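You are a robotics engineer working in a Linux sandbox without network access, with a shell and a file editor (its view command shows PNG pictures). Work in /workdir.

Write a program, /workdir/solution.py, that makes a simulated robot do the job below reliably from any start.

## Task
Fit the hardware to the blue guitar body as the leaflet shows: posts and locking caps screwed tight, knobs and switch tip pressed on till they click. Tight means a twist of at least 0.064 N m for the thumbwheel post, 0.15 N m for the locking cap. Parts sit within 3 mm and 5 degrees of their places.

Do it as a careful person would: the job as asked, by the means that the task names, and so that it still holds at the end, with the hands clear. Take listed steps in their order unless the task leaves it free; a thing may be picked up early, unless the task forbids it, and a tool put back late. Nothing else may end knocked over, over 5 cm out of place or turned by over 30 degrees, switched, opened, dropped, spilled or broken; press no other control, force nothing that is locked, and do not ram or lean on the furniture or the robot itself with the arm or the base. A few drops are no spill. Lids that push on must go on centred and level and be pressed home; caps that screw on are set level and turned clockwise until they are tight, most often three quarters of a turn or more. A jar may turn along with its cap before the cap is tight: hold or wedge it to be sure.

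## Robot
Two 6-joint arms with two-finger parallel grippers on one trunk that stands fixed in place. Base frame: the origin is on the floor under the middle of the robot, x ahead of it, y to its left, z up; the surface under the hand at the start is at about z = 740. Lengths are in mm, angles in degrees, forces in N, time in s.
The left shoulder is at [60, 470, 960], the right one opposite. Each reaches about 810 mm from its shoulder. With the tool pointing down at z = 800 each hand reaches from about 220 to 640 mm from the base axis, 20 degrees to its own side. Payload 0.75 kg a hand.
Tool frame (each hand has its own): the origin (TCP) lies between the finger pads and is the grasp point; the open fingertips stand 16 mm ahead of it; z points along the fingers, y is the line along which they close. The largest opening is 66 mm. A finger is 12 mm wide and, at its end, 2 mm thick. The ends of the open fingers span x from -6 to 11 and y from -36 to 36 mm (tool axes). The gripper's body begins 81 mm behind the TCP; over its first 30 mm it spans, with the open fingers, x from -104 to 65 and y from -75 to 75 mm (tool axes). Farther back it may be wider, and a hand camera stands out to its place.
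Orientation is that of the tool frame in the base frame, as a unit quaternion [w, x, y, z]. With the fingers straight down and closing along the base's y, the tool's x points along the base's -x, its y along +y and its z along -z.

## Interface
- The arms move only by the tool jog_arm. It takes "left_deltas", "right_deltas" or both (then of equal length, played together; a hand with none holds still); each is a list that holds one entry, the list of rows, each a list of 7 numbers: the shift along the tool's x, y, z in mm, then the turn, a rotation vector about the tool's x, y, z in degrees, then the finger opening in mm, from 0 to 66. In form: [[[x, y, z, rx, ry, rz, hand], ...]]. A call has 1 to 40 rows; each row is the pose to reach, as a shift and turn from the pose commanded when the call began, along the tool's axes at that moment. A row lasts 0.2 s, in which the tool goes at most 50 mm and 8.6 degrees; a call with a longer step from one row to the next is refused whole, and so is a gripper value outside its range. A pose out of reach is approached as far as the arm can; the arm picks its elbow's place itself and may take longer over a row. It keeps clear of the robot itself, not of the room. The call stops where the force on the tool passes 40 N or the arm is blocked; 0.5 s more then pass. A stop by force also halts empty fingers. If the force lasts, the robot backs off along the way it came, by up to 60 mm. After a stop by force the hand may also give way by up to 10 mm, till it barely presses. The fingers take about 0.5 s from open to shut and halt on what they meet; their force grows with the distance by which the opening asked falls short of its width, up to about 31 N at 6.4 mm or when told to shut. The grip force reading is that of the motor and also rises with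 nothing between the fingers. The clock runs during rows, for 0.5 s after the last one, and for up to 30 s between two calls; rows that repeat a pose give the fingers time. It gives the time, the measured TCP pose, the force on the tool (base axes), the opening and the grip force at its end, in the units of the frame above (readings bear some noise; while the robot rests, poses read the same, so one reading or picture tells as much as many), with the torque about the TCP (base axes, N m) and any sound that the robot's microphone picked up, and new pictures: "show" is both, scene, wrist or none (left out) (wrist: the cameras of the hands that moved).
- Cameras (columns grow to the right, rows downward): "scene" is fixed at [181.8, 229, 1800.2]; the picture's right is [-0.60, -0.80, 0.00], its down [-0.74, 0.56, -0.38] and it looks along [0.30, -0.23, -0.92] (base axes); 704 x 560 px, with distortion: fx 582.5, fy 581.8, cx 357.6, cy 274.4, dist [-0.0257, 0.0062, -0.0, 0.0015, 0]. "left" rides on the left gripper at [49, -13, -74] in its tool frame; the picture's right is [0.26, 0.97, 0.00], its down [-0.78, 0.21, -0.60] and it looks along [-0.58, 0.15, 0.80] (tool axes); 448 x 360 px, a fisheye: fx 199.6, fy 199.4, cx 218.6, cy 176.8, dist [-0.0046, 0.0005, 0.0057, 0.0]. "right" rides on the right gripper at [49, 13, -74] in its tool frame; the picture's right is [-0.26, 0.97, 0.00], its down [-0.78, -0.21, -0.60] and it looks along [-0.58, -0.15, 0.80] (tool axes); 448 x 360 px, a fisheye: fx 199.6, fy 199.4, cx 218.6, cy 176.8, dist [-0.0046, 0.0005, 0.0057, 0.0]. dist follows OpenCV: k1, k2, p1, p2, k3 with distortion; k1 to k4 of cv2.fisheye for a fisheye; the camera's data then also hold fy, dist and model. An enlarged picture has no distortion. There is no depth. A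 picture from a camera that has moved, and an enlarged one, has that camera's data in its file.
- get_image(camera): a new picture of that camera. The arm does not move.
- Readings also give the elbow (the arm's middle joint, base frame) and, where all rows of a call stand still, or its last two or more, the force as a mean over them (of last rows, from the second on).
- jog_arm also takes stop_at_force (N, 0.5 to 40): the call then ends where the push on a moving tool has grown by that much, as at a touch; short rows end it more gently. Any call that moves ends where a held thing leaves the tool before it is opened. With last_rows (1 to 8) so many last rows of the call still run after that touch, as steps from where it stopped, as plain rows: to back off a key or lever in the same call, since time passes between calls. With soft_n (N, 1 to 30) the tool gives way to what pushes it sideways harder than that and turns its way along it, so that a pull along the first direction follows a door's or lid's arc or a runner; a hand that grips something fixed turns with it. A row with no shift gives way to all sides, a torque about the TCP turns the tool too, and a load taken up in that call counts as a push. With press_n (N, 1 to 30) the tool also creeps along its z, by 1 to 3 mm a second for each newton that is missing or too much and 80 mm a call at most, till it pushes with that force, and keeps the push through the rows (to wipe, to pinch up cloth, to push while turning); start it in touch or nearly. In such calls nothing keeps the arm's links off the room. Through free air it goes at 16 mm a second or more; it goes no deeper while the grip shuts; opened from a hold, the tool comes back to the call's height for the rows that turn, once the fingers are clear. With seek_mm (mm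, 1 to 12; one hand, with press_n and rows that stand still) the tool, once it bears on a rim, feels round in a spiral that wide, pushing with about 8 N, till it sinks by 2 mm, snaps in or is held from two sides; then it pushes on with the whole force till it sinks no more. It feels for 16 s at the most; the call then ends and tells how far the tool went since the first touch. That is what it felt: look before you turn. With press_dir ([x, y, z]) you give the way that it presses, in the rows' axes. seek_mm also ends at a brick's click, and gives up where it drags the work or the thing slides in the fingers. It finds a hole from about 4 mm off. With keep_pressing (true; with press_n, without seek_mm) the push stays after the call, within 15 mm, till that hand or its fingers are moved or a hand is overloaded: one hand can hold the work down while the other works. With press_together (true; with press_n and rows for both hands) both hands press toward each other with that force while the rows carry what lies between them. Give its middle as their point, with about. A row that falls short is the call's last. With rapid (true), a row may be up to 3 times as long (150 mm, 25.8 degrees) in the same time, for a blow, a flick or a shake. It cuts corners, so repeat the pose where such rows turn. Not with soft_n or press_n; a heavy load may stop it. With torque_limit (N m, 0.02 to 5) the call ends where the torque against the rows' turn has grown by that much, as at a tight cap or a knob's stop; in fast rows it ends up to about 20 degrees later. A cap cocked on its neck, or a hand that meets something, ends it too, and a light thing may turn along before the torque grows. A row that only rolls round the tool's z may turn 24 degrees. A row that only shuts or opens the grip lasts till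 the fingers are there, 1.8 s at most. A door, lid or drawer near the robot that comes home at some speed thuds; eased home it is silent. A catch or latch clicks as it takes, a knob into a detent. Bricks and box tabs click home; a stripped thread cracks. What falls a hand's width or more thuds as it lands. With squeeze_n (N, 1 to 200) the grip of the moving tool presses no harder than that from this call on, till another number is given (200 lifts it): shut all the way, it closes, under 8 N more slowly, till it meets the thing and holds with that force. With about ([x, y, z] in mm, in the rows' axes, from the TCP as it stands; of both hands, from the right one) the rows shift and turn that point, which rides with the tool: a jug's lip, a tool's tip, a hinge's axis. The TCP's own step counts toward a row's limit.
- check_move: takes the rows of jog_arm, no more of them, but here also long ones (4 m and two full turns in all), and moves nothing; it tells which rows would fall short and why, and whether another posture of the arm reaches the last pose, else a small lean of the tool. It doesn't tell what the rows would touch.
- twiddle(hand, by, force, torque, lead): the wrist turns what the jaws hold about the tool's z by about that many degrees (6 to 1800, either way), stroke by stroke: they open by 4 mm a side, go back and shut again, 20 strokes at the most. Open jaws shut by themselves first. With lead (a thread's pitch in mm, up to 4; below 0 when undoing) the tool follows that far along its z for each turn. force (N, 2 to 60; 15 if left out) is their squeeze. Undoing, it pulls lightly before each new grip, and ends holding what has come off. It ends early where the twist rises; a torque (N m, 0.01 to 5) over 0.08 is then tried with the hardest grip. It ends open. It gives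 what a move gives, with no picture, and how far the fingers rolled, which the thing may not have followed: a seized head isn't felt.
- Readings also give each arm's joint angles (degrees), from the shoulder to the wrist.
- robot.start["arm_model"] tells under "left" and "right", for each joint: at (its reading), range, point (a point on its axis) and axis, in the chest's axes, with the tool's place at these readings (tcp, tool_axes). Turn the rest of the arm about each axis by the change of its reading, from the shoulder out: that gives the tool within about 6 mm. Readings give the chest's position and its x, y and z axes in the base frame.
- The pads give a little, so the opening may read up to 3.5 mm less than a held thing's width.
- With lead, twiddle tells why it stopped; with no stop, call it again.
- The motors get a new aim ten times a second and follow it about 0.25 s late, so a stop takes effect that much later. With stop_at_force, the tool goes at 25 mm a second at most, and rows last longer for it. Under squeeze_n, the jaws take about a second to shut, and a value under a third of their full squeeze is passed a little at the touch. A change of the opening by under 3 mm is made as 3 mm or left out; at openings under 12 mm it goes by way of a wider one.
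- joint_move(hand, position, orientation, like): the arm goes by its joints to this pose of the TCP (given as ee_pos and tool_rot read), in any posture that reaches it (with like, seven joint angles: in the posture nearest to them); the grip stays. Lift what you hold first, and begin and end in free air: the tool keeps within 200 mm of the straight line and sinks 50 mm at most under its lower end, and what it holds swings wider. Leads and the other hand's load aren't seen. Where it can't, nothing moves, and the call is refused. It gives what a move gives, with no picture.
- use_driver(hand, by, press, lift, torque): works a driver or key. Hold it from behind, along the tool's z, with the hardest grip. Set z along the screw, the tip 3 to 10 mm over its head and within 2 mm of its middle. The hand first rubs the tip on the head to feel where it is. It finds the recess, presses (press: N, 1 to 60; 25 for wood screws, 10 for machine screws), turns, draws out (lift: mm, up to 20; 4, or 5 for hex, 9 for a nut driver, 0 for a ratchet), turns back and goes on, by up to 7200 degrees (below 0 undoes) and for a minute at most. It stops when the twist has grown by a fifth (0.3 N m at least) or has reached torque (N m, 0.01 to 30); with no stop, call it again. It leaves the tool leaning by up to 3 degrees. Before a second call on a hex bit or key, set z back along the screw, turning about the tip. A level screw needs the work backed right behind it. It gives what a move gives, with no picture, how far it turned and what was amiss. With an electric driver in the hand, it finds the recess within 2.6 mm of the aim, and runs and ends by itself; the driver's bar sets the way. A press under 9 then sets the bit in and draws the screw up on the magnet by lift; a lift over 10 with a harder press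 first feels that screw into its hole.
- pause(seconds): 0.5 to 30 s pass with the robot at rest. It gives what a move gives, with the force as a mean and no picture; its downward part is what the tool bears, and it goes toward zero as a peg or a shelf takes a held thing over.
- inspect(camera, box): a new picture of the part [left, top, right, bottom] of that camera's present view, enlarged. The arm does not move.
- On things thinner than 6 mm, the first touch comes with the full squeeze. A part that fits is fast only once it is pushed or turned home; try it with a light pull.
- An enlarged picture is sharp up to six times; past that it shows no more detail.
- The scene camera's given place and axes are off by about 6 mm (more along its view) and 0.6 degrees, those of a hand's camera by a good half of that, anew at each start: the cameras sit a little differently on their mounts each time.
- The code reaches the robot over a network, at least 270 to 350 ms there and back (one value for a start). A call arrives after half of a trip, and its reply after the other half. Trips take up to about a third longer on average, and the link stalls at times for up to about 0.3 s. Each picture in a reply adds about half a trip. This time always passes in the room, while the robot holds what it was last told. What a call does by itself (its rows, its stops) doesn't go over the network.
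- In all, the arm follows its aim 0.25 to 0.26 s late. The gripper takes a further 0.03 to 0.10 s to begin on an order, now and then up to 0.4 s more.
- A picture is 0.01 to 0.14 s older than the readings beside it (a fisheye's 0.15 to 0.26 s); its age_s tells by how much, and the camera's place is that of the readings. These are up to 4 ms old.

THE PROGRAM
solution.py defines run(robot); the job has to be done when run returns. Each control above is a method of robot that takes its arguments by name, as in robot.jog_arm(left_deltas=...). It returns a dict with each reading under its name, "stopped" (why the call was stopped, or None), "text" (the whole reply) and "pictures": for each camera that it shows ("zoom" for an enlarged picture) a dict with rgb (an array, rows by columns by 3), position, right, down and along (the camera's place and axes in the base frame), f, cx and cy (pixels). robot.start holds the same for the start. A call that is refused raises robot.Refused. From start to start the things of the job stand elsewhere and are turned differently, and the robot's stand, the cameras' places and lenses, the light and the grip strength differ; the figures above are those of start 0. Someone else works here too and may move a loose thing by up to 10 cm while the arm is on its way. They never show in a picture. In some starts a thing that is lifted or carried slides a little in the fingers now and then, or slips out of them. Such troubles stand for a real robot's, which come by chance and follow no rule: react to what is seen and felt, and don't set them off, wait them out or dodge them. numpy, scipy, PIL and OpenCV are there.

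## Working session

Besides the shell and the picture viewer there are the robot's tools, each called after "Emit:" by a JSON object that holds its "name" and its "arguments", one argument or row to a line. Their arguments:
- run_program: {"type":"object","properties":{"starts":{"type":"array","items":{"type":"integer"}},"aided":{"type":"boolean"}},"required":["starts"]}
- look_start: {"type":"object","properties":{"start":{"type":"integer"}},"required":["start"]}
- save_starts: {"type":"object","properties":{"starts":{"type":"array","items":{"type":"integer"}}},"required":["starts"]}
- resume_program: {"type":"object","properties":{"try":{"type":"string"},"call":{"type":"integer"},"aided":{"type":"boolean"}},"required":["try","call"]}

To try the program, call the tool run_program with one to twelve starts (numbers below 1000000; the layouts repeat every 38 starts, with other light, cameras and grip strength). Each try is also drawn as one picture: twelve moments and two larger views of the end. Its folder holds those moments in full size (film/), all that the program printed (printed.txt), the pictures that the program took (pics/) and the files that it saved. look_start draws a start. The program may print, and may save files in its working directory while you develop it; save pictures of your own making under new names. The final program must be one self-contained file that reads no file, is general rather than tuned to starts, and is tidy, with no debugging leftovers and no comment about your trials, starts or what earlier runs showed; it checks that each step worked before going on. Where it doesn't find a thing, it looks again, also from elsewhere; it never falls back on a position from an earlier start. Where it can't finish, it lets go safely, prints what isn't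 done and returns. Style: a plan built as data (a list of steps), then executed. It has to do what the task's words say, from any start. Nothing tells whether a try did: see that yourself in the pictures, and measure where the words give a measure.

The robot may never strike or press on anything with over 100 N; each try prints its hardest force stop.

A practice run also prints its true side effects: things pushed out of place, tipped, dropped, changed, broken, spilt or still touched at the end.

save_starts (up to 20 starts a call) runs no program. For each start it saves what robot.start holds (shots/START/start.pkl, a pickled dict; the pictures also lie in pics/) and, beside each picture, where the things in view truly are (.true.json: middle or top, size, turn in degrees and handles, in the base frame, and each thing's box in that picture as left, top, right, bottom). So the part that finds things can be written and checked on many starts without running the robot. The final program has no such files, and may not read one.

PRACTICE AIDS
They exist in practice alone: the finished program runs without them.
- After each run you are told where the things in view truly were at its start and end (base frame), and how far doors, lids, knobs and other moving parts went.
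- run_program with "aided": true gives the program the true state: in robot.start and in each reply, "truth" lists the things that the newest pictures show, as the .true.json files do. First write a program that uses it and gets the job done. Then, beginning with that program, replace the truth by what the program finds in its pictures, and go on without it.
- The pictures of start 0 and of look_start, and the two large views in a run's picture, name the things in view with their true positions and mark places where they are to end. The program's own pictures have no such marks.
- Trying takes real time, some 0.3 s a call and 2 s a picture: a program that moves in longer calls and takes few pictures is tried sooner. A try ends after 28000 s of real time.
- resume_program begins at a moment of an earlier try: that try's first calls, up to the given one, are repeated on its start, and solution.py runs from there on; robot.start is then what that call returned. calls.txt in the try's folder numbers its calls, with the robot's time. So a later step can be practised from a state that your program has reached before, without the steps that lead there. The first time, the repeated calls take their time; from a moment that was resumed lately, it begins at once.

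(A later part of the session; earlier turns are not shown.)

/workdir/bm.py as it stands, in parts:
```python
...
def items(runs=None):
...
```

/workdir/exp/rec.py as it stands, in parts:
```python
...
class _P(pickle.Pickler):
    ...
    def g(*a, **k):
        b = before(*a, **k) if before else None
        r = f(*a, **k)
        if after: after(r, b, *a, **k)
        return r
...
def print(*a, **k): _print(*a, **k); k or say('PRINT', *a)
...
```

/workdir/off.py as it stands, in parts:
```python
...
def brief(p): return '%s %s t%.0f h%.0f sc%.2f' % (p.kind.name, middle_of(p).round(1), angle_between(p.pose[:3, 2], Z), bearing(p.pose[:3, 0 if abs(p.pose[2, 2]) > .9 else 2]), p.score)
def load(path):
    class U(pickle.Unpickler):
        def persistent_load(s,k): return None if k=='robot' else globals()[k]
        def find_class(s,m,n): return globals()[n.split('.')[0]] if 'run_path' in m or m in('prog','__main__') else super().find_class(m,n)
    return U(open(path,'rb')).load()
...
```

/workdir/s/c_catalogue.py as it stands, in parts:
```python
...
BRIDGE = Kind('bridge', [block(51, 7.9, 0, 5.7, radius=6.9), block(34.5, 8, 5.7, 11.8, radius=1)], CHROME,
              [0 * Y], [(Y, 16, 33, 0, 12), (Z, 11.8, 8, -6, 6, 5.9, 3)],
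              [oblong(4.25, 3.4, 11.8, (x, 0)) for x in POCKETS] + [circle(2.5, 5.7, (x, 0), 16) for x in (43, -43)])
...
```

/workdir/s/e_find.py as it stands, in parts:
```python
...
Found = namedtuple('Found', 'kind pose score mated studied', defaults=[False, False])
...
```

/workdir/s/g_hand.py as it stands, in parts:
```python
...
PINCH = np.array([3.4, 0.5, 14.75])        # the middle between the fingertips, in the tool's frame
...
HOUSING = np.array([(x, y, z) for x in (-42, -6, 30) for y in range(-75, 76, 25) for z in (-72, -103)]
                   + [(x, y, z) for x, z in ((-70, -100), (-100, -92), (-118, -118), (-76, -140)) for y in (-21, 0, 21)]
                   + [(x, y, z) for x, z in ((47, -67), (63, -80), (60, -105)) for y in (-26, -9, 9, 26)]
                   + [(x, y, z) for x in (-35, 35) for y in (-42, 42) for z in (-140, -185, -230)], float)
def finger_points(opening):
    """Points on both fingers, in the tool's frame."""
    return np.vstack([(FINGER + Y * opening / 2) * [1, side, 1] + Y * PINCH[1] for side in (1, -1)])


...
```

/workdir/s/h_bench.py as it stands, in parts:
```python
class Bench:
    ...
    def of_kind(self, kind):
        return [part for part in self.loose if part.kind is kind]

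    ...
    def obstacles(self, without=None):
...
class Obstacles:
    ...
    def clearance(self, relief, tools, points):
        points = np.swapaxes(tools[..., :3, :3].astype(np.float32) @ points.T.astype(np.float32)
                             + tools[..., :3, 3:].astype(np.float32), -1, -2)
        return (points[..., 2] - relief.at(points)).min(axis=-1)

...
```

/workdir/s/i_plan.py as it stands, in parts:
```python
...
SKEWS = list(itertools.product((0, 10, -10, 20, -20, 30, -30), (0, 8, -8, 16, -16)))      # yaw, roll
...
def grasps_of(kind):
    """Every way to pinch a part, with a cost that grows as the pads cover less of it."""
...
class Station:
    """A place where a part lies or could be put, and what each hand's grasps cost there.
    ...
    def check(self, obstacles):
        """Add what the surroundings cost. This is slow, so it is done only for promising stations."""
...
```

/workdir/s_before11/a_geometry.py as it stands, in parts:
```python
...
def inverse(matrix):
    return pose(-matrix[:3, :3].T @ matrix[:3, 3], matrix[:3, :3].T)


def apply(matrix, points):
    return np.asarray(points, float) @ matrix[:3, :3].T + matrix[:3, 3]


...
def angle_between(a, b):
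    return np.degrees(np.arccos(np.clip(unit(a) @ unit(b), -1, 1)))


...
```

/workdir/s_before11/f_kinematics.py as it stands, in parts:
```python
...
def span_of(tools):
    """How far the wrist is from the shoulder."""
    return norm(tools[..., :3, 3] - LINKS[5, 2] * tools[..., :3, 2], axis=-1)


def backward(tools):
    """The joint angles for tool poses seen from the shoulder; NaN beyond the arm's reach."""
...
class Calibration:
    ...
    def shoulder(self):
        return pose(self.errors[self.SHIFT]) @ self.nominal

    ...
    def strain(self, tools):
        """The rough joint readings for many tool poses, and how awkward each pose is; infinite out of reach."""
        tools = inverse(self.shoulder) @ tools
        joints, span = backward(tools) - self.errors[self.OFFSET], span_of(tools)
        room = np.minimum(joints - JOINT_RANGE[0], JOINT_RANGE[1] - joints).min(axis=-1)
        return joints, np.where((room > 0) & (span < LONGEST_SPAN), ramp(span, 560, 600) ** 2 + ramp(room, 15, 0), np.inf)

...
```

```bash
cd /workdir; cat s/f_kinematics.py; cat exp/x5.py exp/rec.py
```

```text
# ---------------------------------------------------------------- kinematics

SIDES = {'left': -1, 'right': 1}
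JOINT_AXES = np.array([Z, Y, Y, Z, Y, Z])
LINKS = np.array([[0, 0, 0], [59.55, 0, 300], [0, 0, 300], [0, 0, 0], [0, 0, 0], [0, 0, 199.74]])
JOINT_RANGE = np.array([[-150, -95, 20, -160, 12, -168], [150, 66, 168, 160, 120, 168]])
LONGEST_SPAN = 592
MOUNTS = {'left': pose((48.63, -12.85, -73.8), turn((-31.18, -23.96, 72.45))),
          'right': pose((48.63, 12.85, -73.8), turn((-25.72, -33.37, 100.82)))}


def chain(joints):
    """The joints' axes and origins and the tool's pose, seen from the shoulder."""
    rotation, place, axes, origins = np.eye(3), np.zeros(3), [], []
    for angle, axis, link in zip(joints, JOINT_AXES, LINKS):
        axes.append(rotation @ axis)
        origins.append(place)
        rotation = rotation @ turn(axis * angle)
        place = place + rotation @ link
    return np.array(axes), np.array(origins), pose(place, rotation)


def forward(joints):
    return chain(joints)[2]


def span_of(tools):
    """How far the wrist is from the shoulder."""
    return norm(tools[..., :3, 3] - LINKS[5, 2] * tools[..., :3, 2], axis=-1)


def backward(tools):
    """The joint angles for tool poses seen from the shoulder; NaN beyond the arm's reach."""
    wrist = tools[..., :3, 3] - LINKS[5, 2] * tools[..., :3, 2]
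    upper, lower, span = norm(LINKS[1]), norm(LINKS[2]), span_of(tools)
    span = np.where((span > 10) & (span < upper + lower), span, np.nan)
    crank = np.arctan2(LINKS[1, 0], LINKS[1, 2])
    waist = np.arctan2(wrist[..., 1], wrist[..., 0])
    shoulder = np.arccos(wrist[..., 2] / span) - np.arccos((upper ** 2 + span ** 2 - lower ** 2) / (2 * upper * span))
    elbow = np.arccos((span ** 2 - upper ** 2 - lower ** 2) / (2 * upper * lower))
    cos, sin, cos_pitch, sin_pitch = np.cos(waist), np.sin(waist), np.cos(shoulder + elbow), np.sin(shoulder + elbow)
    forearm = np.stack([cos * cos_pitch, sin * cos_pitch, -sin_pitch, -sin, cos, 0 * cos,
                        cos * sin_pitch, sin * sin_pitch, cos_pitch], axis=-1).reshape(*cos.shape, 3, 3)
    rest = np.moveaxis(forearm @ tools[..., :3, :3], (-2, -1), (0, 1))
    return np.degrees(np.stack([waist, shoulder - crank, elbow + crank, np.arctan2(rest[1, 2], rest[0, 2]),
                                np.arccos(rest[2, 2].clip(-1, 1)), np.arctan2(rest[2, 1], -rest[2, 0])], axis=-1))


def jacobian(joints):
    """The tool's shift and turn for one degree of each joint."""
    axes, origins, tool = chain(joints)
    return np.vstack([np.radians(np.cross(axes, tool[:3, 3] - origins)).T, axes.T])


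def weight_on(joints):
    """Gravity's torque about each joint, roughly in N m."""
    axes, origins, tool = chain(joints)
    centres = np.array([0.65 * origins[2], (origins[2] + origins[3]) / 2, apply(tool, (-15, 0, -110))])
    carried = np.array([[1, 1, 1], [1, 1, 1], [0, 1, 1], [0, 0, 1], [0, 0, 1], [0, 0, 1]])
    levers = carried @ centres - carried.sum(axis=1, keepdims=True) * origins
    return (axes[:, 1] * levers[:, 0] - axes[:, 0] * levers[:, 1]) / 100


class Calibration:
    """Where a hand and its camera truly are, as learnt from pictures of known shapes."""

    SHIFT, OFFSET, FLEX, MOUNT = slice(0, 3), slice(3, 9), slice(9, 15), slice(15, 21)
    SPREAD = np.r_[70, 70, 4, 2, 0.7, 0.8, 3, 3, 3, 1e-3, 0.05, 0.1, 0.3, 0.3, 0.3, 3.5, 3.5, 4, 0.3, 0.3, 0.3]
    PLAY = np.r_[0.35, 0.35, 0.35, 0.1, 0.1, 0.1]

    def __init__(self, side, shoulder):
        self.side, self.nominal = side, shoulder
        self.errors, self.sightings = np.zeros(len(self.SPREAD)), []
        self.covariance = np.diag(self.SPREAD ** 2)

    @property
    def shoulder(self):
        return pose(self.errors[self.SHIFT]) @ self.nominal

    @property
    def mount(self):
        return moved(MOUNTS[self.side], self.errors[self.MOUNT])

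    def bend(self, joints):
        return self.errors[self.OFFSET] + self.errors[self.FLEX] * weight_on(joints)

    def tool(self, joints):
        return self.shoulder @ forward(joints + self.bend(joints))

    def camera(self, joints):
        return self.tool(joints) @ self.mount

    def joints(self, tool):
        """The joint readings at which the tool truly has this pose."""
        true = backward(inverse(self.shoulder) @ tool)
        return true if np.isnan(true[0]) else true - self.bend(true - self.errors[self.OFFSET])

    def strain(self, tools):
        """The rough joint readings for many tool poses, and how awkward each pose is; infinite out of reach."""
        tools = inverse(self.shoulder) @ tools
        joints, span = backward(tools) - self.errors[self.OFFSET], span_of(tools)
        room = np.minimum(joints - JOINT_RANGE[0], JOINT_RANGE[1] - joints).min(axis=-1)
        return joints, np.where((room > 0) & (span < LONGEST_SPAN), ramp(span, 560, 600) ** 2 + ramp(room, 15, 0), np.inf)

    def note(self, joints, seen, information):
        """Add a shape's pose as the camera saw it: the body's, or with no joints the fingers'."""
        self.sightings.append((joints, seen, information))

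    def misfits(self, errors):
        self.errors = errors
        rows = [errors / self.SPREAD]
        for joints, seen, information in self.sightings:
            camera = self.mount if joints is None else self.camera(joints)
            rows.append(information @ change_to(np.eye(4), camera @ seen))
        return np.concatenate(rows)

    def solve(self):
        result = least_squares(self.misfits, self.errors, x_scale=self.SPREAD, loss='soft_l1', f_scale=2, max_nfev=12)
        self.errors, self.covariance = result.x, np.linalg.inv(result.jac.T @ result.jac)

    def weigh(self, found, eye, play):
        """The weights for a fit's misfit, allowing for the play of the arm."""
        covariance = np.linalg.inv(found.information / 4 + np.eye(6) * 1e-4) + spread_about(pose(eye), np.eye(4), play)
        return np.linalg.cholesky(np.linalg.inv(covariance)).T

LIMIT = 3400
NEEDS = {2: [0], 3: [1], 6: [4, 5], **{k: [6] for k in range(7, 13)}, 14: [13], 15: [13]}
_carry, _advance, FAILED = Fitter.carry_out, Fitter.advance, set()
def carry_out(self, step):
    k = next(i for i, p in enumerate(PLAN) if p is step); t = Rec.t
    if FAILED & set(NEEDS.get(k, [])): return FAILED.add(k)
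    say('STEP', k, step.name, 'known', ''.join(sorted(p.kind.name.split()[-1][0] for p in self.bench.loose)))
    lenses = [h.lens for h in self.hands]
    for h in self.hands: h.lens.slope = h.lens.rgb = None; h.reply = {**h.reply, 'pictures': {}}
    checkpoint(self, k)
    try: _carry(self, step); say('DONE', k, '%.0f s' % (Rec.t - t))
    except Trouble as e: print('FAILED', k, e); FAILED.add(k); self.empty_hands(); self.bench.mate(None)
def advance(self, *a):
    if Rec.t > LIMIT: raise RuntimeError('late')
    return _advance(self, *a)
Fitter.carry_out, Fitter.advance, ATTEMPTS = carry_out, advance, 10
_run = run
def run(robot):
    robot = Rec(robot); t0 = time.process_time()
    try: _run(robot)
    except Exception: say(traceback.format_exc()); _print(traceback.format_exc()[-200:])
    say('END cpu', time.process_time() - t0)
import pickle, time, os, sys, traceback
np.set_printoptions(precision=2, suppress=True, linewidth=200)
class Rec:
    n = 0; t = 0.0; truth = None
    def __init__(s, robot, first=0):
        s.robot = robot; s.start = robot.start; s.Refused = robot.Refused; Rec.n = first
        s.f = open('log.pkl', 'wb') if type(robot).__name__ != 'Replay' else None
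        s.keep('start', {}, robot.start)
    def keep(s, name, k, r):
        Rec.t = r.get('time', Rec.t); Rec.truth = r.get('truth', Rec.truth)
        if s.f:
            r = dict(r); r['pictures'] = {c: {**p, 'rgb': None} for c, p in r.get('pictures', {}).items()}
            pickle.dump((Rec.n, name, k, r), s.f); s.f.flush()
    def __getattr__(s, name):
        def call(**k):
            r = getattr(s.robot, name)(**k); Rec.n += 1; s.keep(name, k, r)
            if r.get('stopped'): say('STOPPED', r['stopped'])
            for line in r.get('text', '').splitlines():
                if 'sound' in line or 'heard' in line or 'click' in line: say('SOUND', line)
            return r
        return call
def say(*a):
    with open('dev.txt', 'a') as f: print('[%d %.0f]' % (Rec.n, Rec.t), *a, file=f)
def which(robot):
    for s in range(20):
        st = pickle.load(open(f'/workdir/shots/{s}/start.pkl', 'rb'))
        if np.allclose(st['pictures']['scene']['position'], robot.start['pictures']['scene']['position'], atol=.5): return s
class _P(pickle.Pickler):
    def persistent_id(s, o):
        if isinstance(o, Rec): return 'robot'
        if isinstance(o, (type, Kind, Shape)):
            for k, v in globals().items():
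                if v is o: return k
def checkpoint(fitter, tag):
    with open(f'state_{Rec.n}_{tag}.pkl', 'wb') as f: _P(f).dump(fitter)
def restore(path, robot):
    class U(pickle.Unpickler):
        def persistent_load(s, k): return robot if k == 'robot' else globals()[k]
    return U(open(path, 'rb')).load()
def brief(p): return '%s %s t%.0f h%.0f sc%.2f' % (p.kind.name, middle_of(p).round(1), angle_between(p.pose[:3, 2], Z), bearing(p.pose[:3, 0 if abs(p.pose[2, 2]) > .9 else 2]), p.score)
def wrap(owner, name, after=None, before=None):
    space = owner if isinstance(owner, dict) else None
    f = space[name] if space else getattr(owner, name)
    def g(*a, **k):
        b = before(*a, **k) if before else None
        r = f(*a, **k)
        if after: after(r, b, *a, **k)
        return r
    space.__setitem__(name, g) if space else setattr(owner, name, g)
G = globals(); LAST = {'fits': []}
wrap(G, 'fit', lambda r, b, *a, **k: (LAST.update(fit=r, views=a[0]), LAST['fits'].append(r), LAST['fits'].__delitem__(slice(1, -12))))
wrap(G, 'find_parts', lambda r, b, *a, **k: [say('  found', brief(p)) for p in r])
wrap(G, 'find_leaflet', lambda r, b, *a: say('leaflet', r[0][:2, 3], bearing(r[0][:, 0]).round(), round(r[1], 2)))
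def lean(T): return '%.0f' % (angle_between(T[:3, 2], -Z) * np.sign(T[2, 0] * -1 + 1e-9))
wrap(G, 'plan', lambda r, b, p, *a: say('plan', brief(p), 'NONE') if r is None else say('plan', brief(p), 'w', r.width, r.hand.side, 'final' if r.final else 'via %s' % brief(p._replace(pose=r.target)), 'lean', lean(r.source @ r.grasp), lean(r.target @ r.grasp), 'tips', apply(r.grasp, PINCH), 'open', r.opening))
wrap(G, 'best_stroke', lambda r, b, *a: say('stroke', r[0].side, 5 * len(r[1]) - 5, 'lean', lean(r[1][0]), 'tips', apply(r[1][0], PINCH)))
wrap(Lookout, 'calibrate', lambda r, b, s, h: say('calibrated', h.side, len(r), h.model.errors, 'tint %.2f' % h.tint))
wrap(Lookout, 'look_again', lambda r, b, s, h, p: say('  again', brief(r[0]), middle_of(r[0]) - middle_of(p)))
for _n in ('measure',):
    wrap(Hold, _n, lambda r, b, s, *a, n=_n: say(' ', n, *np.round(a, 1), change_to(s.seat, b), 'sc %.2f last %.2f' % (LAST['fits'][0].score, LAST['fits'][-1].score), 'y %.2f' % apply(s.seat, s.kind.middle)[1], 'w', s.hand.width), lambda s, *a: (LAST.update(fits=[]), s.seat)[1])
wrap(Fitter, 'sight_body', lambda r, b, s, h, st, *a: say('  body', change_to(r @ st.place(0), st.place(0)), 'sc %.2f seen %.0f' % (LAST['fits'][0].score, LAST['fits'][0].seen)), lambda *a: LAST.update(fits=[]))
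wrap(Fitter, 'sight_mate', lambda r, b, s, h, st, sh, *a: say('  mate', change_to(r @ st.place(0), sh @ st.place(0)), 'sc %.2f seen %.0f' % (LAST['fit'].score, LAST['fit'].seen)))
wrap(Fitter, 'examine', lambda r, b, s, st: say('  examine', st.name, change_to(r.pose, st.place(0)), 'sc %.2f views %d' % (r.score, len(LAST['views'])), 'BEARS' if st.bears(r, st.seat) else 'PERCHED'))
wrap(Fitter, 'sight_place', lambda r, b, s, st: say('  sighted', s.out[0].side, 'slant %.0f bearing %.0f dist %.0f' % (angle_between(r.eye - st.place(st.seat)[:3, 3], Z), bearing(r.eye - st.place(0)[:3, 3]), norm(r.eye - st.place(st.seat)[:3, 3]))))
wrap(Twist, 'stroke', lambda r, b, s, most, **k: (setattr(s, 'last', k), say('  turn %.0f' % (s.turned - b[0]), 'STOP' if r else '', 'wary' if 'torque_limit' in k else '', 'MISS' * (s.misses > b[1]), 'of %.0f' % most, k.get('torque_limit', ''))), lambda s, *a, **k: (s.turned, s.misses))
wrap(Twist, 'withdraw', None, lambda s, **k: (not k and s.last == {} and s.strokes < 60 and s.tools is not None and getattr(s, 'sense', 1)) and say('  CHECK', s.stroke(25, torque_limit=0.15 if s.squeeze > 100 else 0.1)))
wrap(Fitter, 'tighten', lambda r, b, s, *a: say('  twisted', r))
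wrap(Fitter, 'reframe', lambda r, b, s, c: say('  REFRAME', change_to(c, np.eye(4))))
wrap(Lookout, 'study', lambda r, b, s, k, p, reach: say('  study', k.name, p, reach, '->', r and brief(r), LAST.pop('tri', '')))
wrap(G, 'triangulated', lambda r, b, g, v: LAST.setdefault('tri', []).append(r and '%s %.2f>%.2f' % (r.kind.name, g[0].score, r.score)))
wrap(Fitter, 'sinks_in', lambda r, b, s, hold, st, mouth: say('  sinks', r, change_to(hold.pose, mouth)))
wrap(Hand, 'settle', lambda r, b, h, T, point=PINCH, *a, **k: say('  settle', b[0], '->', apply(h.tool, point) - apply(T, point), change_to(h.tool, T)[3:], Rec.n - b[1], 'calls'), lambda h, T, point=PINCH, *a, **k: (apply(h.tool, point) - apply(T, point), Rec.n))
wrap(Hand, 'sink', lambda r, b, h, d, p: say('  sink %.1f' % d, b, '->', apply(h.tool, p), 'F', h.reply[h.side + '_ft_force']), lambda h, d, p: apply(h.tool, p))
wrap(Fitter, 'insert', lambda r, b, s, hold, st, mouth, sh: say('  inserted', change_to(hold.pose, sh @ mouth), 'z %.1f' % hold.height))
wrap(Hand, 'push', lambda r, b, h, F, p, q: say('  push', F[-1], h.joints - q, apply(h.tool, p), 'F', h.reply.get(h.side + '_mean force'), h.clicked))
wrap(Hold, 'lower', lambda r, b, s, level: say('  lowered %.1f' % level, s.pose[:3, 3], 'F', s.hand.reply[s.hand.side + '_ft_force']))
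wrap(Lookout, 'hunt', lambda r, b, s, k, *p: say('  hunted', k.name, len(s.bench.of_kind(k))))
wrap(G, 'best_press', lambda r, b, *a: say('press', r[0].side, 'lean', lean(r[1])))
def near(name): return [t[1:] for t in truths(name) if abs(t[1][1] + 50) < 190 and t[1][2] > 775]
_print = print
def print(*a, **k): _print(*a, **k); k or say('PRINT', *a)
def truths(name=None):
    return [(t['name'], t['centre'], t.get('tilt'), t.get('yaw')) for t in (Rec.truth or []) if name is None or name in t['name']]
def _name(o): return next((k for k, v in G.items() if v is o), None)
def _fit(r, b, views, shape, start, *a, **k):
    who = sys._getframe(2).f_code.co_name
    who = who if who != 'g' else sys._getframe(3).f_code.co_name
    if who not in ('refine', 'calibrate', 'borne_out', 'loose_guesses') and sys._getframe(3).f_code.co_name != 'borne_out' and not hasattr(G.get('ROBOT'), 'replay_only'):
        name = next((_name(k) + '.shape' for k in KINDS if k.shape is shape), None) or _name(shape) or next(('PLAN[%d].mate[0]' % i for i, s in enumerate(PLAN) if s.mate[0] is shape), '?')
        with open('fits.pkl', 'ab') as f: pickle.dump((Rec.n, who, name, start, a, tuple(r)), f)
wrap(G, 'fit', _fit)
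def _place(v, b, s, st):
    with open('places.pkl', 'ab') as f: pickle.dump((Rec.n, next(i for i, p in enumerate(PLAN) if p.name == st.name), v.camera), f)
wrap(Fitter, 'sight_place', _place)
def _view(v, b, h, picture, screens):
    with open('seen.pkl', 'ab') as f:
        pickle.dump((Rec.n, h.side, v.camera, v.tool, v.tint, h.width, h.opening, [(next((_name(k) + '.screen' for k in KINDS if k.screen is sh), None) or _name(sh), T, m) for sh, T, m in screens], len(v.rgb)), f)
wrap(Hand, 'view_of', _view)
```

```bash
cd /workdir; ls runs/014_start12 | head -80; cat runs/014_start12/printed.txt | tail -40; cat off.py; cat mock.py
```

```text
calls.txt
dev.txt
film
film.png
fits.pkl
log.pkl
pics
places.pkl
printed.txt
seen.pkl
solution.py
state_1011_16.pkl
state_1044_17.pkl
state_1080_18.pkl
state_1138_19.pkl
state_126_2.pkl
state_166_3.pkl
state_201_4.pkl
state_373_5.pkl
state_485_6.pkl
state_565_13.pkl
state_59_0.pkl
state_675_14.pkl
state_85_1.pkl
state_874_15.pkl
thumbwheel post at (43, 44): it cannot be put on as it is held; setting it aside
thumbwheel post at (43, 44): it cannot be put on as it is held; setting it aside
bridge at (0, 44): no grasp takes it to its place; looking again
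bridge at (0, 44): no grasp takes it to its place; looking again
bridge at (0, 44): no grasp takes it to its place; looking again
bridge at (0, 44): no grasp takes it to its place; looking again
bridge at (0, 44): no grasp takes it to its place; looking again
bridge at (0, 44): no grasp takes it to its place; looking again
bridge at (0, 44): no grasp takes it to its place; looking again
bridge at (0, 44): no grasp takes it to its place; looking again
bridge at (0, 44): no grasp takes it to its place; looking again
bridge at (0, 44): no grasp takes it to its place; looking again
FAILED 6 10 attempts were not enough
tailpiece at (0, 92): it is not where it was; looking again
from d import *
exec(open('/workdir/exp/rec.py').read().split('def brief')[0].replace("np.set_printoptions","(lambda **k:0)"))
def brief(p): return '%s %s t%.0f h%.0f sc%.2f' % (p.kind.name, middle_of(p).round(1), angle_between(p.pose[:3, 2], Z), bearing(p.pose[:3, 0 if abs(p.pose[2, 2]) > .9 else 2]), p.score)
def load(path):
    class U(pickle.Unpickler):
        def persistent_load(s,k): return None if k=='robot' else globals()[k]
        def find_class(s,m,n): return globals()[n.split('.')[0]] if 'run_path' in m or m in('prog','__main__') else super().find_class(m,n)
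    return U(open(path,'rb')).load()
def pics_of(run):
    C=[l.split() for l in open(f'/workdir/runs/{run}/calls.txt')]
    Z_=sorted(glob.glob(f'/workdir/runs/{run}/pics/*_zoom.png'),key=lambda f:int(f.split('/')[-1].split('_')[0]))
    return dict(zip([int(c[0]) for c in C if c[3]=='inspect'],Z_))
def pic(f): return {**json.load(open(f[:-3]+'json')),'rgb':np.array(Image.open(f).convert('RGB'))}
def stream(f):
    L=[]
    if os.path.exists(f):
        with open(f,'rb') as h:
            while True:
                try: L.append(pickle.load(h))
                except EOFError: break
    return L
class Run:
    def __init__(s,run):
        s.run=run; s.P=pics_of(run); s.S={r[0]:r for r in stream(f'/workdir/runs/{run}/seen.pkl')}; s.F=stream(f'/workdir/runs/{run}/fits.pkl')
    def view(s,n,known=None):
        _,side,cam,tool,tint,w,o,scr,*size=s.S[n]; p=pic(s.P[n]); p=shrunk(p,size[0]/len(p['rgb'])) if size else p
        v=View(p,cam,[(gripper_shape(w),tool,.5 if o<w else 2)]+[(eval(k),T,m) for k,T,m in scr if k],tint); v.tool=tool; v.n=n; v.side=side; v.run=s.run
        if known is not None: classify(v,known)
        return v
def small(im,n=300): return cv2.resize(np.clip(im,0,255).astype(np.uint8),(n,n),interpolation=cv2.INTER_AREA)
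def cls(v): return v.classes*255*(.4+.6*v.free[...,None])+30*v.free[...,None]
def label(im,t): cv2.putText(im,t,(3,14),0,.42,(0,0,0),3); cv2.putText(im,t,(3,14),0,.42,(255,255,255),1); return im
def coarser(v,p,finest=float(os.environ.get('FINE',4))):
    w=View(shrunk({'rgb':v.rgb,'f':v.focal[0],'cx':v.centre[0],'cy':v.centre[1]},finest/scale_at(v,p)),v.camera,v.screens,v.tint); w.tool=v.tool; return w
def cls(v): return np.dstack([v.classes[...,0],np.maximum(v.classes[...,1],.5*v.classes[...,3]),v.classes[...,2]])*255*(.4+.6*v.free[...,None])+30*v.free[...,None]
"""mock.py STATE steps : run steps against a kinematic stand-in (no vision) to catch slips in the code"""
from off import *
import traceback
class Mock:
    class Refused(Exception): pass
    def __init__(s,f): s.f=f; s.cmd={h.side:forward(h.joints) for h in f.hands}; s.w={h.side:h.width for h in f.hands}; s.t=0; s.n=0; s.want=20; s.turns=0; s.pic=pic(sorted(glob.glob('/workdir/runs/011_start0/pics/*zoom.png'))[0])
    def reply(s,stopped=None,text=''):
        r={'text':text,'stopped':stopped}; s.n+=1
        for h in s.f.hands:
            q=backward(s.cmd[h.side]); q=q-h.offset(q,0); T=forward(q); h.mockq=q
            r.update({f'{h.side}_joint angles':np.insert(q*h.fold,2,0),f'{h.side}_ee_pos':T[:3,3]+h.base,f'{h.side}_tool_rot':np.roll(Rotation.from_matrix(T[:3,:3]).as_quat(),1),f'{h.side}_grip_width':s.w[h.side]})
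        return r
    def jog_arm(s,**k):
        side='left' if 'left_deltas' in k else 'right'; rows=np.array(k[side+'_deltas'][0]); assert np.isfinite(rows).all() and len(rows)<=40; json.dumps(k)
        s.cmd[side]=s.cmd[side]@pose(rows[-1,:3],turn(rows[-1,3:6])); s.w[side]=rows[-1,6] or s.want; s.t+=len(rows)*.2+.9
        if 'torque_limit' in k and sys._getframe(3).f_locals['self'].turned>1440: return s.reply('torque')
        return s.reply(None,'snap' if sys._getframe(2).f_code.co_name=='push' else '')
    def joint_move(s,hand,position,orientation):
        h=next(h for h in s.f.hands if h.side==hand); s.cmd[hand]=pose(position-h.base,Rotation.from_quat(np.roll(orientation,-1)).as_matrix()); return s.reply()
    def inspect(s,camera,box):
        h=next(h for h in s.f.hands if h.side==camera); C=pose(np.median(h.lens_shifts,axis=0))@forward(h.joints)@MOUNTS[camera]; s.t+=.6
        return {'pictures':{'zoom':{**s.pic,'position':C[:3,3]+h.base,'right':C[:3,0],'down':C[:3,1],'along':C[:3,2]}}}
def fit(views,shape,start,spread,reach,expected=None): return Fit(start,.7,np.eye(6),50)
def again(self,hand,part):
    self.bench.forget(part); v=hand.zoom(ball(middle_of(part),20)); part=Found(part.kind,part.pose if part.score else raised(part.pose,rise_to_rest(part.kind,part.pose)),.7); self.bench.note([part]); return part,v
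Lookout.look_again=again
_pick=Fitter.pick
def pick(s,kind,tr,tool): M.want=tr.width-1; return _pick(s,kind,tr,tool)
Fitter.pick=pick
_sp=Fitter.sight_place
def sp(s,st):
    v=_sp(s,st); d=v.eye-st.place(st.seat)[:3,3]; LOG.append('%s%.0f/%.0f'%(s.out[0].side[0],angle_between(d,Z),norm(d))); return v
Fitter.sight_place=sp
_bs=best_stroke
def best_stroke(*a):
    r=_bs(*a); LOG.append('stroke %s %d lean %.0f'%(r[0].side,5*len(r[1])-5,angle_between(r[1][0][:3,2],-Z))); return r
_plan=plan
def plan(*a):
    r=_plan(*a); r and LOG.append('[%s %s %.0f>%.0f]'%(r.hand.side[0],'F' if r.final else 'via',angle_between((r.source@r.grasp)[:3,2],-Z),angle_between((r.target@r.grasp)[:3,2],-Z))); return r
import d; d.fit,d.plan,d.best_stroke=fit,plan,best_stroke
class _T(Twist):
    def withdraw(s,**k): LOG.append('n%d/%.0f'%(s.strokes,s.turned)); return super().withdraw(**k)
d.Twist=_T
def state(path):
    f=load(path); f.bench.loose=[Found(p.kind,p.pose,p.score) for p in f.bench.loose]; f.bench.fitted=[Found(p.kind,p.pose,1) for p in f.bench.fitted]; return f
if __name__=='__main__':
    f=state(sys.argv[1]); M=Mock(f)
    for h in f.hands: h.robot=M; h.aim=None; h.learn=lambda *a:0; h.lead[:,1]*=.1
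    for k in eval(sys.argv[2]):
        LOG=[]; t=time.process_time(); t0=M.t
        try: f.carry_out(PLAN[k])
        except Trouble as e: print('TROUBLE',e)
        print(k,PLAN[k].name,'sim %.0f cpu %.0f'%(M.t-t0,time.process_time()-t),*LOG,flush=True)
    if len(sys.argv)>3: exec(sys.argv[3])
```

```bash
cd /workdir; grep -n -A40 "STEP 6" runs/014_start12/dev.txt | cut -c1-220 | head -70; cat d.py; cat > t12.py <<'EOF'
from off import *
f=load('runs/014_start12/state_485_6.pkl')
for p in f.bench.loose: print(brief(p))
print(f.bench.leaflet, f.bench.leaflet_width, f.bench.platform)
for h in f.hands: print(h.side,h.model.shoulder[:3,3])
EOF
python3 t12.py
```

```text
320:[485 1198] STEP 6 bridge at (0, 44) known bcckkksssssstt
321-[485 1198] plan bridge [ 206.  -297.3  -47. ] t2 h115 sc0.63 NONE
322-[485 1198] PRINT bridge at (0, 44): no grasp takes it to its place; looking again
323-[488 1207]   found bridge [ 202.2 -298.8  -47. ] t1 h116 sc0.69
324-[489 1207]   again bridge [ 202.1 -299.1  -46.6] t4 h116 sc0.67 [-0.12 -0.29  0.4 ]
325-[493 1219]   study bridge [ 202.1  -299.1   -46.56] 22 -> tailpiece [ 199.5 -300.1  -43.7] t75 h28 sc0.62 ['bridge 0.55>0.56', 'tailpiece 0.69>0.62']
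326-[495 1229]   hunted bridge 0
327-[501 1246]   study bridge [ 199.52 -300.1   -43.66] 22 -> bridge [ 196.1 -299.4  -40.5] t9 h119 sc0.65 ['bridge 0.75>0.65', 'tailpiece 0.63>0.34']
328-[501 1246]   hunted bridge 1
329-[501 1246] plan bridge [ 196.1 -299.4  -40.5] t9 h119 sc0.65 NONE
330-[501 1246] PRINT bridge at (0, 44): no grasp takes it to its place; looking again
331-[503 1253]   found bridge [ 207.1 -314.5  -47.1] t0 h109 sc0.46
332-[504 1253]   again bridge [ 211.6 -314.6  -47. ] t1 h114 sc0.52 [ 4.44 -0.04  0.13]
333-[508 1267]   study bridge [ 211.58 -314.59  -47.02] 22 -> bridge [ 196.6 -301.3  -40.5] t10 h119 sc0.72 ['bridge 0.69>0.72', 'tailpiece 0.58>0.37']
334-[508 1267]   hunted bridge 1
335-[508 1267] plan bridge [ 196.6 -301.3  -40.5] t10 h119 sc0.72 NONE
336-[508 1267] PRINT bridge at (0, 44): no grasp takes it to its place; looking again
337-[510 1275]   found bridge [ 207.1 -314.2  -47. ] t0 h111 sc0.50
338-[511 1275]   again bridge [ 209.9 -311.4  -47.1] t2 h116 sc0.57 [ 2.77  2.79 -0.09]
339-[515 1286]   study bridge [ 209.89 -311.44  -47.1 ] 22 -> bridge [ 201.1 -299.3  -43. ] t51 h29 sc0.68 ['bridge 0.70>0.68', 'tailpiece 0.60>0.53']
340-[515 1286]   hunted bridge 1
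341-[515 1286] plan bridge [ 201.1 -299.3  -43. ] t51 h29 sc0.68 NONE
342-[515 1286] PRINT bridge at (0, 44): no grasp takes it to its place; looking again
343-[517 1296]   found tailpiece [ 192.6 -295.6  -33.9] t18 h121 sc0.66
344-[522 1307]   study bridge [ 196.75 -299.76  -42.1 ] 22 -> bridge [ 196.8 -300.5  -40.9] t9 h119 sc0.74 ['bridge 0.64>0.74', 'tailpiece 0.65>0.58']
345-[522 1307]   hunted bridge 1
346-[522 1307] plan bridge [ 196.8 -300.5  -40.9] t9 h119 sc0.74 NONE
347-[522 1307] PRINT bridge at (0, 44): no grasp takes it to its place; looking again
348-[524 1318]   found bridge [ 214.7 -300.4  -46.9] t1 h110 sc0.60
349-[525 1318]   again bridge [ 215.3 -300.3  -46.8] t2 h111 sc0.54 [0.64 0.1  0.08]
350-[529 1333]   study bridge [ 215.3  -300.28  -46.84] 22 -> bridge [ 197.4 -301.5  -41.1] t11 h118 sc0.75 ['bridge 0.77>0.75', 'tailpiece 0.68>0.60']
351-[529 1333]   hunted bridge 1
352-[529 1333] plan bridge [ 197.4 -301.5  -41.1] t11 h118 sc0.75 NONE
353-[529 1333] PRINT bridge at (0, 44): no grasp takes it to its place; looking again
354-[531 1342]   found bridge [ 215.6 -300.   -46.9] t1 h109 sc0.59
355-[532 1342]   again bridge [ 216.4 -300.2  -46.8] t1 h110 sc0.53 [ 0.77 -0.13  0.1 ]
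356-[536 1357]   study bridge [ 216.4  -300.17  -46.8 ] 22 -> bridge [ 197.2 -301.4  -40.9] t12 h118 sc0.75 ['bridge 0.77>0.75', 'tailpiece 0.67>0.62']
357-[536 1357]   hunted bridge 1
358-[536 1357] plan bridge [ 197.2 -301.4  -40.9] t12 h118 sc0.75 NONE
359-[536 1357] PRINT bridge at (0, 44): no grasp takes it to its place; looking again
360-[538 1366]   found bridge [ 215.1 -300.1  -46.9] t1 h109 sc0.60
import sys,pickle,json,os,glob,time
from PIL import Image
for _f in sorted(glob.glob('/workdir/s/*.py')): exec(compile(open(_f).read(),_f,'exec'))
np.set_printoptions(precision=2,suppress=True,linewidth=200)
def save(name,im): Image.fromarray(np.clip(im,0,255).astype(np.uint8)).save('/workdir/pics/'+name+'.png')
def tile(ims,n):
    h=max(i.shape[0] for i in ims); w=max(i.shape[1] for i in ims)
    W=np.zeros((h*((len(ims)+n-1)//n),w*n,3),np.uint8)
    for k,i in enumerate(ims):
        if i.ndim==2: i=np.dstack([i]*3)
        W[k//n*h:k//n*h+i.shape[0],k%n*w:k%n*w+i.shape[1]]=np.clip(i,0,255)
    return W
def draw(v,items,text='',k=1,crop=None):
    im=cv2.resize(v.rgb,None,fx=k,fy=k,interpolation=cv2.INTER_CUBIC).copy()
    for i,(sh,T) in enumerate(items):
        e=v.edges_of(sh,T)
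        for u in e.pixels: 
            a=np.round((u+.5)*k-.5).astype(int); im[a[1],a[0]]=[(0,255,0),(255,0,255),(0,255,255),(255,255,0)][i%4]
    if crop is not None:
        c,r=crop; c=np.clip((np.array(c)*k).astype(int),r,np.array(im.shape[1::-1])-r); im=im[c[1]-r:c[1]+r,c[0]-r:c[0]+r].copy()
    cv2.putText(im,text,(3,14),0,.45,(0,0,0),3); cv2.putText(im,text,(3,14),0,.45,(255,255,255),1); return im
def ortho(v,z,x0,x1,y0,y1,s):
    A,B=np.meshgrid(np.arange(x1,x0,-s),np.arange(y1,y0,-s),indexing='ij')
    return cv2.remap(v.rgb,v.project(np.stack([A,B,np.full_like(A,z,float)],-1)).astype(np.float32),None,cv2.INTER_LINEAR)
OFF={0:(0,0),1:(50,0),2:(50,-100),3:(50,-100),4:(100,0),5:(50,0),6:(100,-150),7:(50,0),8:(0,-100),9:(50,-100),10:(50,-50),11:(50,0),12:(100,0),13:(0,-100),14:(0,0),15:(0,-50),16:(50,0),17:(50,-50),18:(0,0),19:(100,-50)}
from scipy.spatial import cKDTree
def tune(build,p0,sd,groups,reaches=(8,6,4,3,3,3),quiet=False):
    """groups: list of dict(views=[(view,key)], pose, cov, exp); build(p,key)->Shape"""
    p=np.array(p0,float); n=len(p); sd=np.broadcast_to(sd,n)
    for reach in reaches:
        keys={k for g in groups for v,k in g['views']}
        S={k:build(p,k) for k in keys}; SP={k:[build(p+.02*np.eye(n)[j],k) for j in range(n)] for k in keys}
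        H=np.diag(1/sd**2); b=(p0-p)/sd**2; subs=[]; sc=[]
        for g in groups:
            T=g['pose']; Js=[];ws=[];rs=[]
            for v,k in g['views']:
                e=v.edges_of(S[k],T)
                if not len(e.points): continue
                off,st=v.edges_near(e,reach); sg=reach/3.2; m=st*np.exp(-.5*(off/sg)**2); w=m.sum(1)/(m.sum(1)+.15)*e.weights/sg**2; r=(m*off).sum(1)/(m.sum(1)+1e-9)
                sc.append(np.average(m.max(1),weights=e.weights))
                J=np.zeros((len(r),n))
                for j in range(n):
                    e2=v.edges_of(SP[k][j],T); dd,i=cKDTree(np.c_[e2.points,abs(e2.normals)*3]).query(np.c_[e.points,abs(e.normals)*3])
                    J[:,j]=np.clip(((e2.pixels[i]-e.pixels)*e.normals).sum(1)/.02,-60,60)*(dd<3)*(abs((e2.normals[i]*e.normals).sum(1))>.98)
                    J[abs(J[:,j])>4*norm(e.slopes,axis=1),j]=0
                Js.append(np.c_[J,e.slopes,np.radians(np.cross(e.points-T[:3,3],e.slopes)),e.outward]); ws.append(w); rs.append(r)
            J=np.vstack(Js); w=np.concatenate(ws)/4; r=np.concatenate(rs)
            A=J.T@(J*w[:,None]); c=J.T@(w*r); P=np.eye(7)/.25**2; cov=np.array(g['cov'],float); P[:6,:6]=np.linalg.inv(np.diag(cov**2) if cov.ndim==1 else cov)
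            A[n:,n:]+=P; c[n:]+=P@np.r_[change_to(g['exp'],T),0]
            H+=A[:n,:n]-A[:n,n:]@np.linalg.solve(A[n:,n:],A[n:,:n]); b+=c[:n]-A[:n,n:]@np.linalg.solve(A[n:,n:],c[n:]); subs.append((A,c))
        x=np.linalg.solve(H,b); p+=x
        for g,(A,c) in zip(groups,subs):
            y=np.linalg.solve(A[n:,n:],c[n:]-A[n:,:n]@x); g['pose']=moved(g['pose'],y[:6]); g['bloom']=y[6]
    if not quiet: print('p',p,'\n  sd',np.sqrt(np.diag(np.linalg.inv(H))),'score',np.mean(sc).round(2))
    return p
saddle [-105.3  265.3  -37.1] t0 h128 sc0.74
saddle [-46.3 238.6 -37.1] t0 h152 sc0.74
saddle [-86.3 314.3 -37.1] t0 h117 sc0.73
saddle [ -5.5 405.3 -37.1] t0 h141 sc0.75
saddle [ 28.  323.5 -37.1] t0 h99 sc0.71
saddle [177.7 344.9 -46.1] t0 h-7 sc0.71
tailpiece [  97.3 -357.4  -37.4] t1 h0 sc0.83
knob [-146.3 -277.3  -35.5] t0 h0 sc0.72
locking cap [ -29.6 -272.5  -38.1] t0 h1 sc0.71
switch tip [  61.3 -318.3  -39.3] t86 h-32 sc0.65
knob [  29.6 -242.1  -35.5] t1 h1 sc0.77
bridge [ 206.  -297.3  -47. ] t2 h115 sc0.63
locking cap [  48.1 -392.   -38.1] t0 h-3 sc0.77
knob [ 182.9 -374.1  -44.5] t0 h1 sc0.64
[[  0.99   0.13   0.   264.  ]
 [ -0.13   0.99   0.    60.  ]
 [  0.     0.     1.     0.  ]
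 [  0.     0.     0.     1.  ]] 1 -347.28880125185475
left [-477.29  476.04  165.46]
right [-483.17 -464.64  167.08]
```

View /workdir/runs/014_start12/film.png

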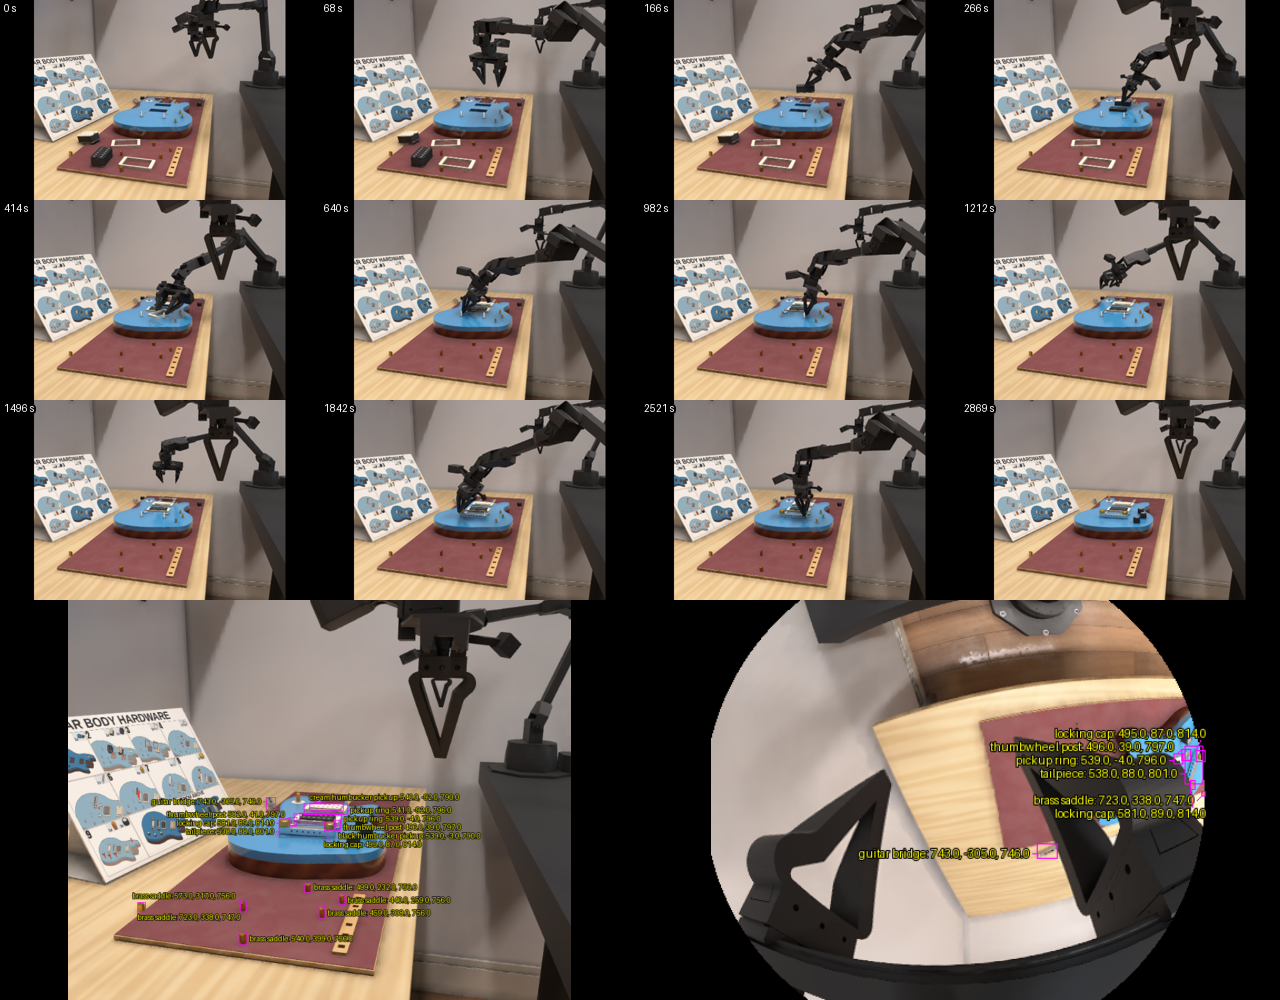

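```bash
cd /workdir; cat > t12.py <<'EOF'
from off import *
f=load('runs/014_start12/state_485_6.pkl')
f.bench.loose=[Found(p.kind,p.pose,p.score) for p in f.bench.loose]
part=f.bench.of_kind(BRIDGE)[0]
ob=f.bench.obstacles(part); g=grasps_of(BRIDGE)
print(len(g.costs))
for sk in (((0,0),),SKEWS):
    s=Station(BRIDGE,part.pose,f.hands,g,skews=sk)
    print('reach',np.isfinite(s.costs).sum(),s.costs.min())
    idx=np.argwhere(np.isfinite(s.costs))
    c0=s.costs.copy()
    s.check(ob); print('checked',np.isfinite(s.costs).sum(),s.costs.min())
    for h,p,k in idx[np.argsort(c0[np.isfinite(c0)])][:10]:
        T=s.places[p]@g.tools[k]; o=s.openings[p,k]
        print(h,sk[p%len(sk)],'lean',angle_between(T[:3,2],-Z).round(),'roll',np.degrees(np.arcsin(T[2,1])).round(),'w',g.widths[k],'tips',apply(g.tools[k],PINCH),'fing',ob.clearance(ob.near,T,finger_points(o)).round(1),'hous',ob.clearance(ob.wide,T,HOUSING).round(1),c0[h,p,k].round(1),s.costs[h,p,k].round(1))
EOF
python3 t12.py; python3 - <<'EOF'
import json,glob
for s in range(20):
    out=[]
    seen={}
    for f in glob.glob(f'/workdir/shots/{s}/pics/*.true.json'):
        j=json.load(open(f))
        for t in (j if isinstance(j,list) else j.get('things',j)):
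            c=t.get('centre') or t.get('middle')
            if c: seen[(t['name'],round(c[0]),round(c[1]))]=t
    for (n,x,y),t in seen.items():
        import math
        d=min(math.hypot(x-60,y-470),math.hypot(x-60,y+470))
        if d>640 and 'body' not in n and 'leaf' not in n: out.append('%s(%d,%d) d%.0f yaw%s'%(n,x,y,d,t.get('yaw')))
    print(s,out)
EOF
```

```text
3232
reach 0 inf
checked 0 inf
reach 0 inf
checked 0 inf
0 []
1 ['pickup ring(673,255) d650 yaw82.0']
2 ['brass saddle(654,192) d656 yaw139.0']
3 ['cream humbucker pickup(689,146) d708 yaw-70.0', 'locking cap(723,-465) d663 yaw60.0']
4 ['pickup ring(740,350) d691 yaw-97.0', 'cream humbucker pickup(686,268) d658 yaw-164.0', 'guitar bridge(673,-276) d643 yaw80.0', 'locking cap(722,-224) d706 yaw18.0']
5 ['cream humbucker pickup(689,267) d661 yaw-141.0', 'locking cap(676,-219) d665 yaw121.0']
6 ['cream humbucker pickup(620,110) d666 yaw-93.0', 'brass saddle(703,177) d707 yaw-179.0', 'brass saddle(704,229) d688 yaw80.0', 'locking cap(706,-431) d647 yaw166.0']
7 ['guitar bridge(676,-276) d646 yaw47.0', 'brass saddle(688,341) d641 yaw-4.0']
8 ['thumbwheel post(689,-313) d648 yaw36.0']
9 ['black humbucker pickup(682,252) d659 yaw-121.0', 'locking cap(720,-477) d660 yaw-59.0']
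10 ['cream humbucker pickup(690,212) d681 yaw135.0']
11 ['thumbwheel post(689,-253) d665 yaw-86.0', 'locking cap(702,-378) d649 yaw-80.0']
12 ['cream humbucker pickup(716,245) d694 yaw-107.0', 'guitar bridge(739,-306) d699 yaw-150.0', 'brass saddle(723,338) d676 yaw83.0']
13 []
14 []
15 []
16 []
17 []
18 []
19 ['cream humbucker pickup(686,251) d663 yaw-93.0', 'tailpiece(710,-406) d653 yaw-92.0', 'thumbwheel post(707,-308) d667 yaw35.0', 'thumbwheel post(730,-354) d680 yaw100.0']
```

```bash
cd /workdir; cat > t12.py <<'EOF'
from off import *
f=load('runs/014_start12/state_485_6.pkl')
f.bench.loose=[Found(p.kind,p.pose,p.score) for p in f.bench.loose]
part=f.bench.of_kind(BRIDGE)[0]
ob=f.bench.obstacles(part); g=grasps_of(BRIDGE)
s=Station(BRIDGE,part.pose,f.hands,g,skews=SKEWS)
h=f.hands[1]
print(h.side,h.model.errors)
T=inverse(h.model.shoulder)@s.tools
sp=span_of(T); print(len(sp),np.sort(sp)[:5],(sp<592).sum())
q=backward(T)-h.model.errors[h.model.OFFSET]
for i in np.argsort(sp)[:3000:150]: print(sp[i].round(),q[i],angle_between(s.tools[i][:3,2],-Z).round())
print(h.model.strain(s.tools)[1].min())
EOF
python3 t12.py
```

```text
right [-53.17 -64.64   0.08  -0.36  -0.12   0.07   0.94  -0.5   -0.31   0.    -0.     0.03  -0.06   0.05  -0.     2.34   3.09  -6.21   0.1   -0.11   0.14]
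35812 [587.93 587.93 588.01 588.01 588.1 ] 68
588.0 [ 24.52  73.12  39.1  -60.23  44.78 102.68] 53.0
598.0 [  21.09   74.65   29.47  -32.41   48.43 -103.33] 39.0
605.0 [ 25.43  84.26  16.24 -52.05  57.11 -95.74] 52.0
611.0 [23.76   nan   nan   nan   nan   nan] 45.0
615.0 [26.23   nan   nan   nan   nan   nan] 53.0
617.0 [21.95   nan   nan   nan   nan   nan] 39.0
621.0 [20.28   nan   nan   nan   nan   nan] 32.0
626.0 [18.42   nan   nan   nan   nan   nan] 26.0
629.0 [28.16   nan   nan   nan   nan   nan] 60.0
631.0 [17.55   nan   nan   nan   nan   nan] 26.0
633.0 [24.58   nan   nan   nan   nan   nan] 45.0
636.0 [25.15   nan   nan   nan   nan   nan] 46.0
637.0 [25.84   nan   nan   nan   nan   nan] 46.0
638.0 [23.18   nan   nan   nan   nan   nan] 37.0
639.0 [15.59   nan   nan   nan   nan   nan] 20.0
640.0 [8.22  nan  nan  nan  nan  nan] 27.0
642.0 [18.4  nan  nan  nan  nan  nan] 23.0
644.0 [16.5  nan  nan  nan  nan  nan] 20.0
645.0 [28.36   nan   nan   nan   nan   nan] 59.0
647.0 [27.47   nan   nan   nan   nan   nan] 52.0
inf
```

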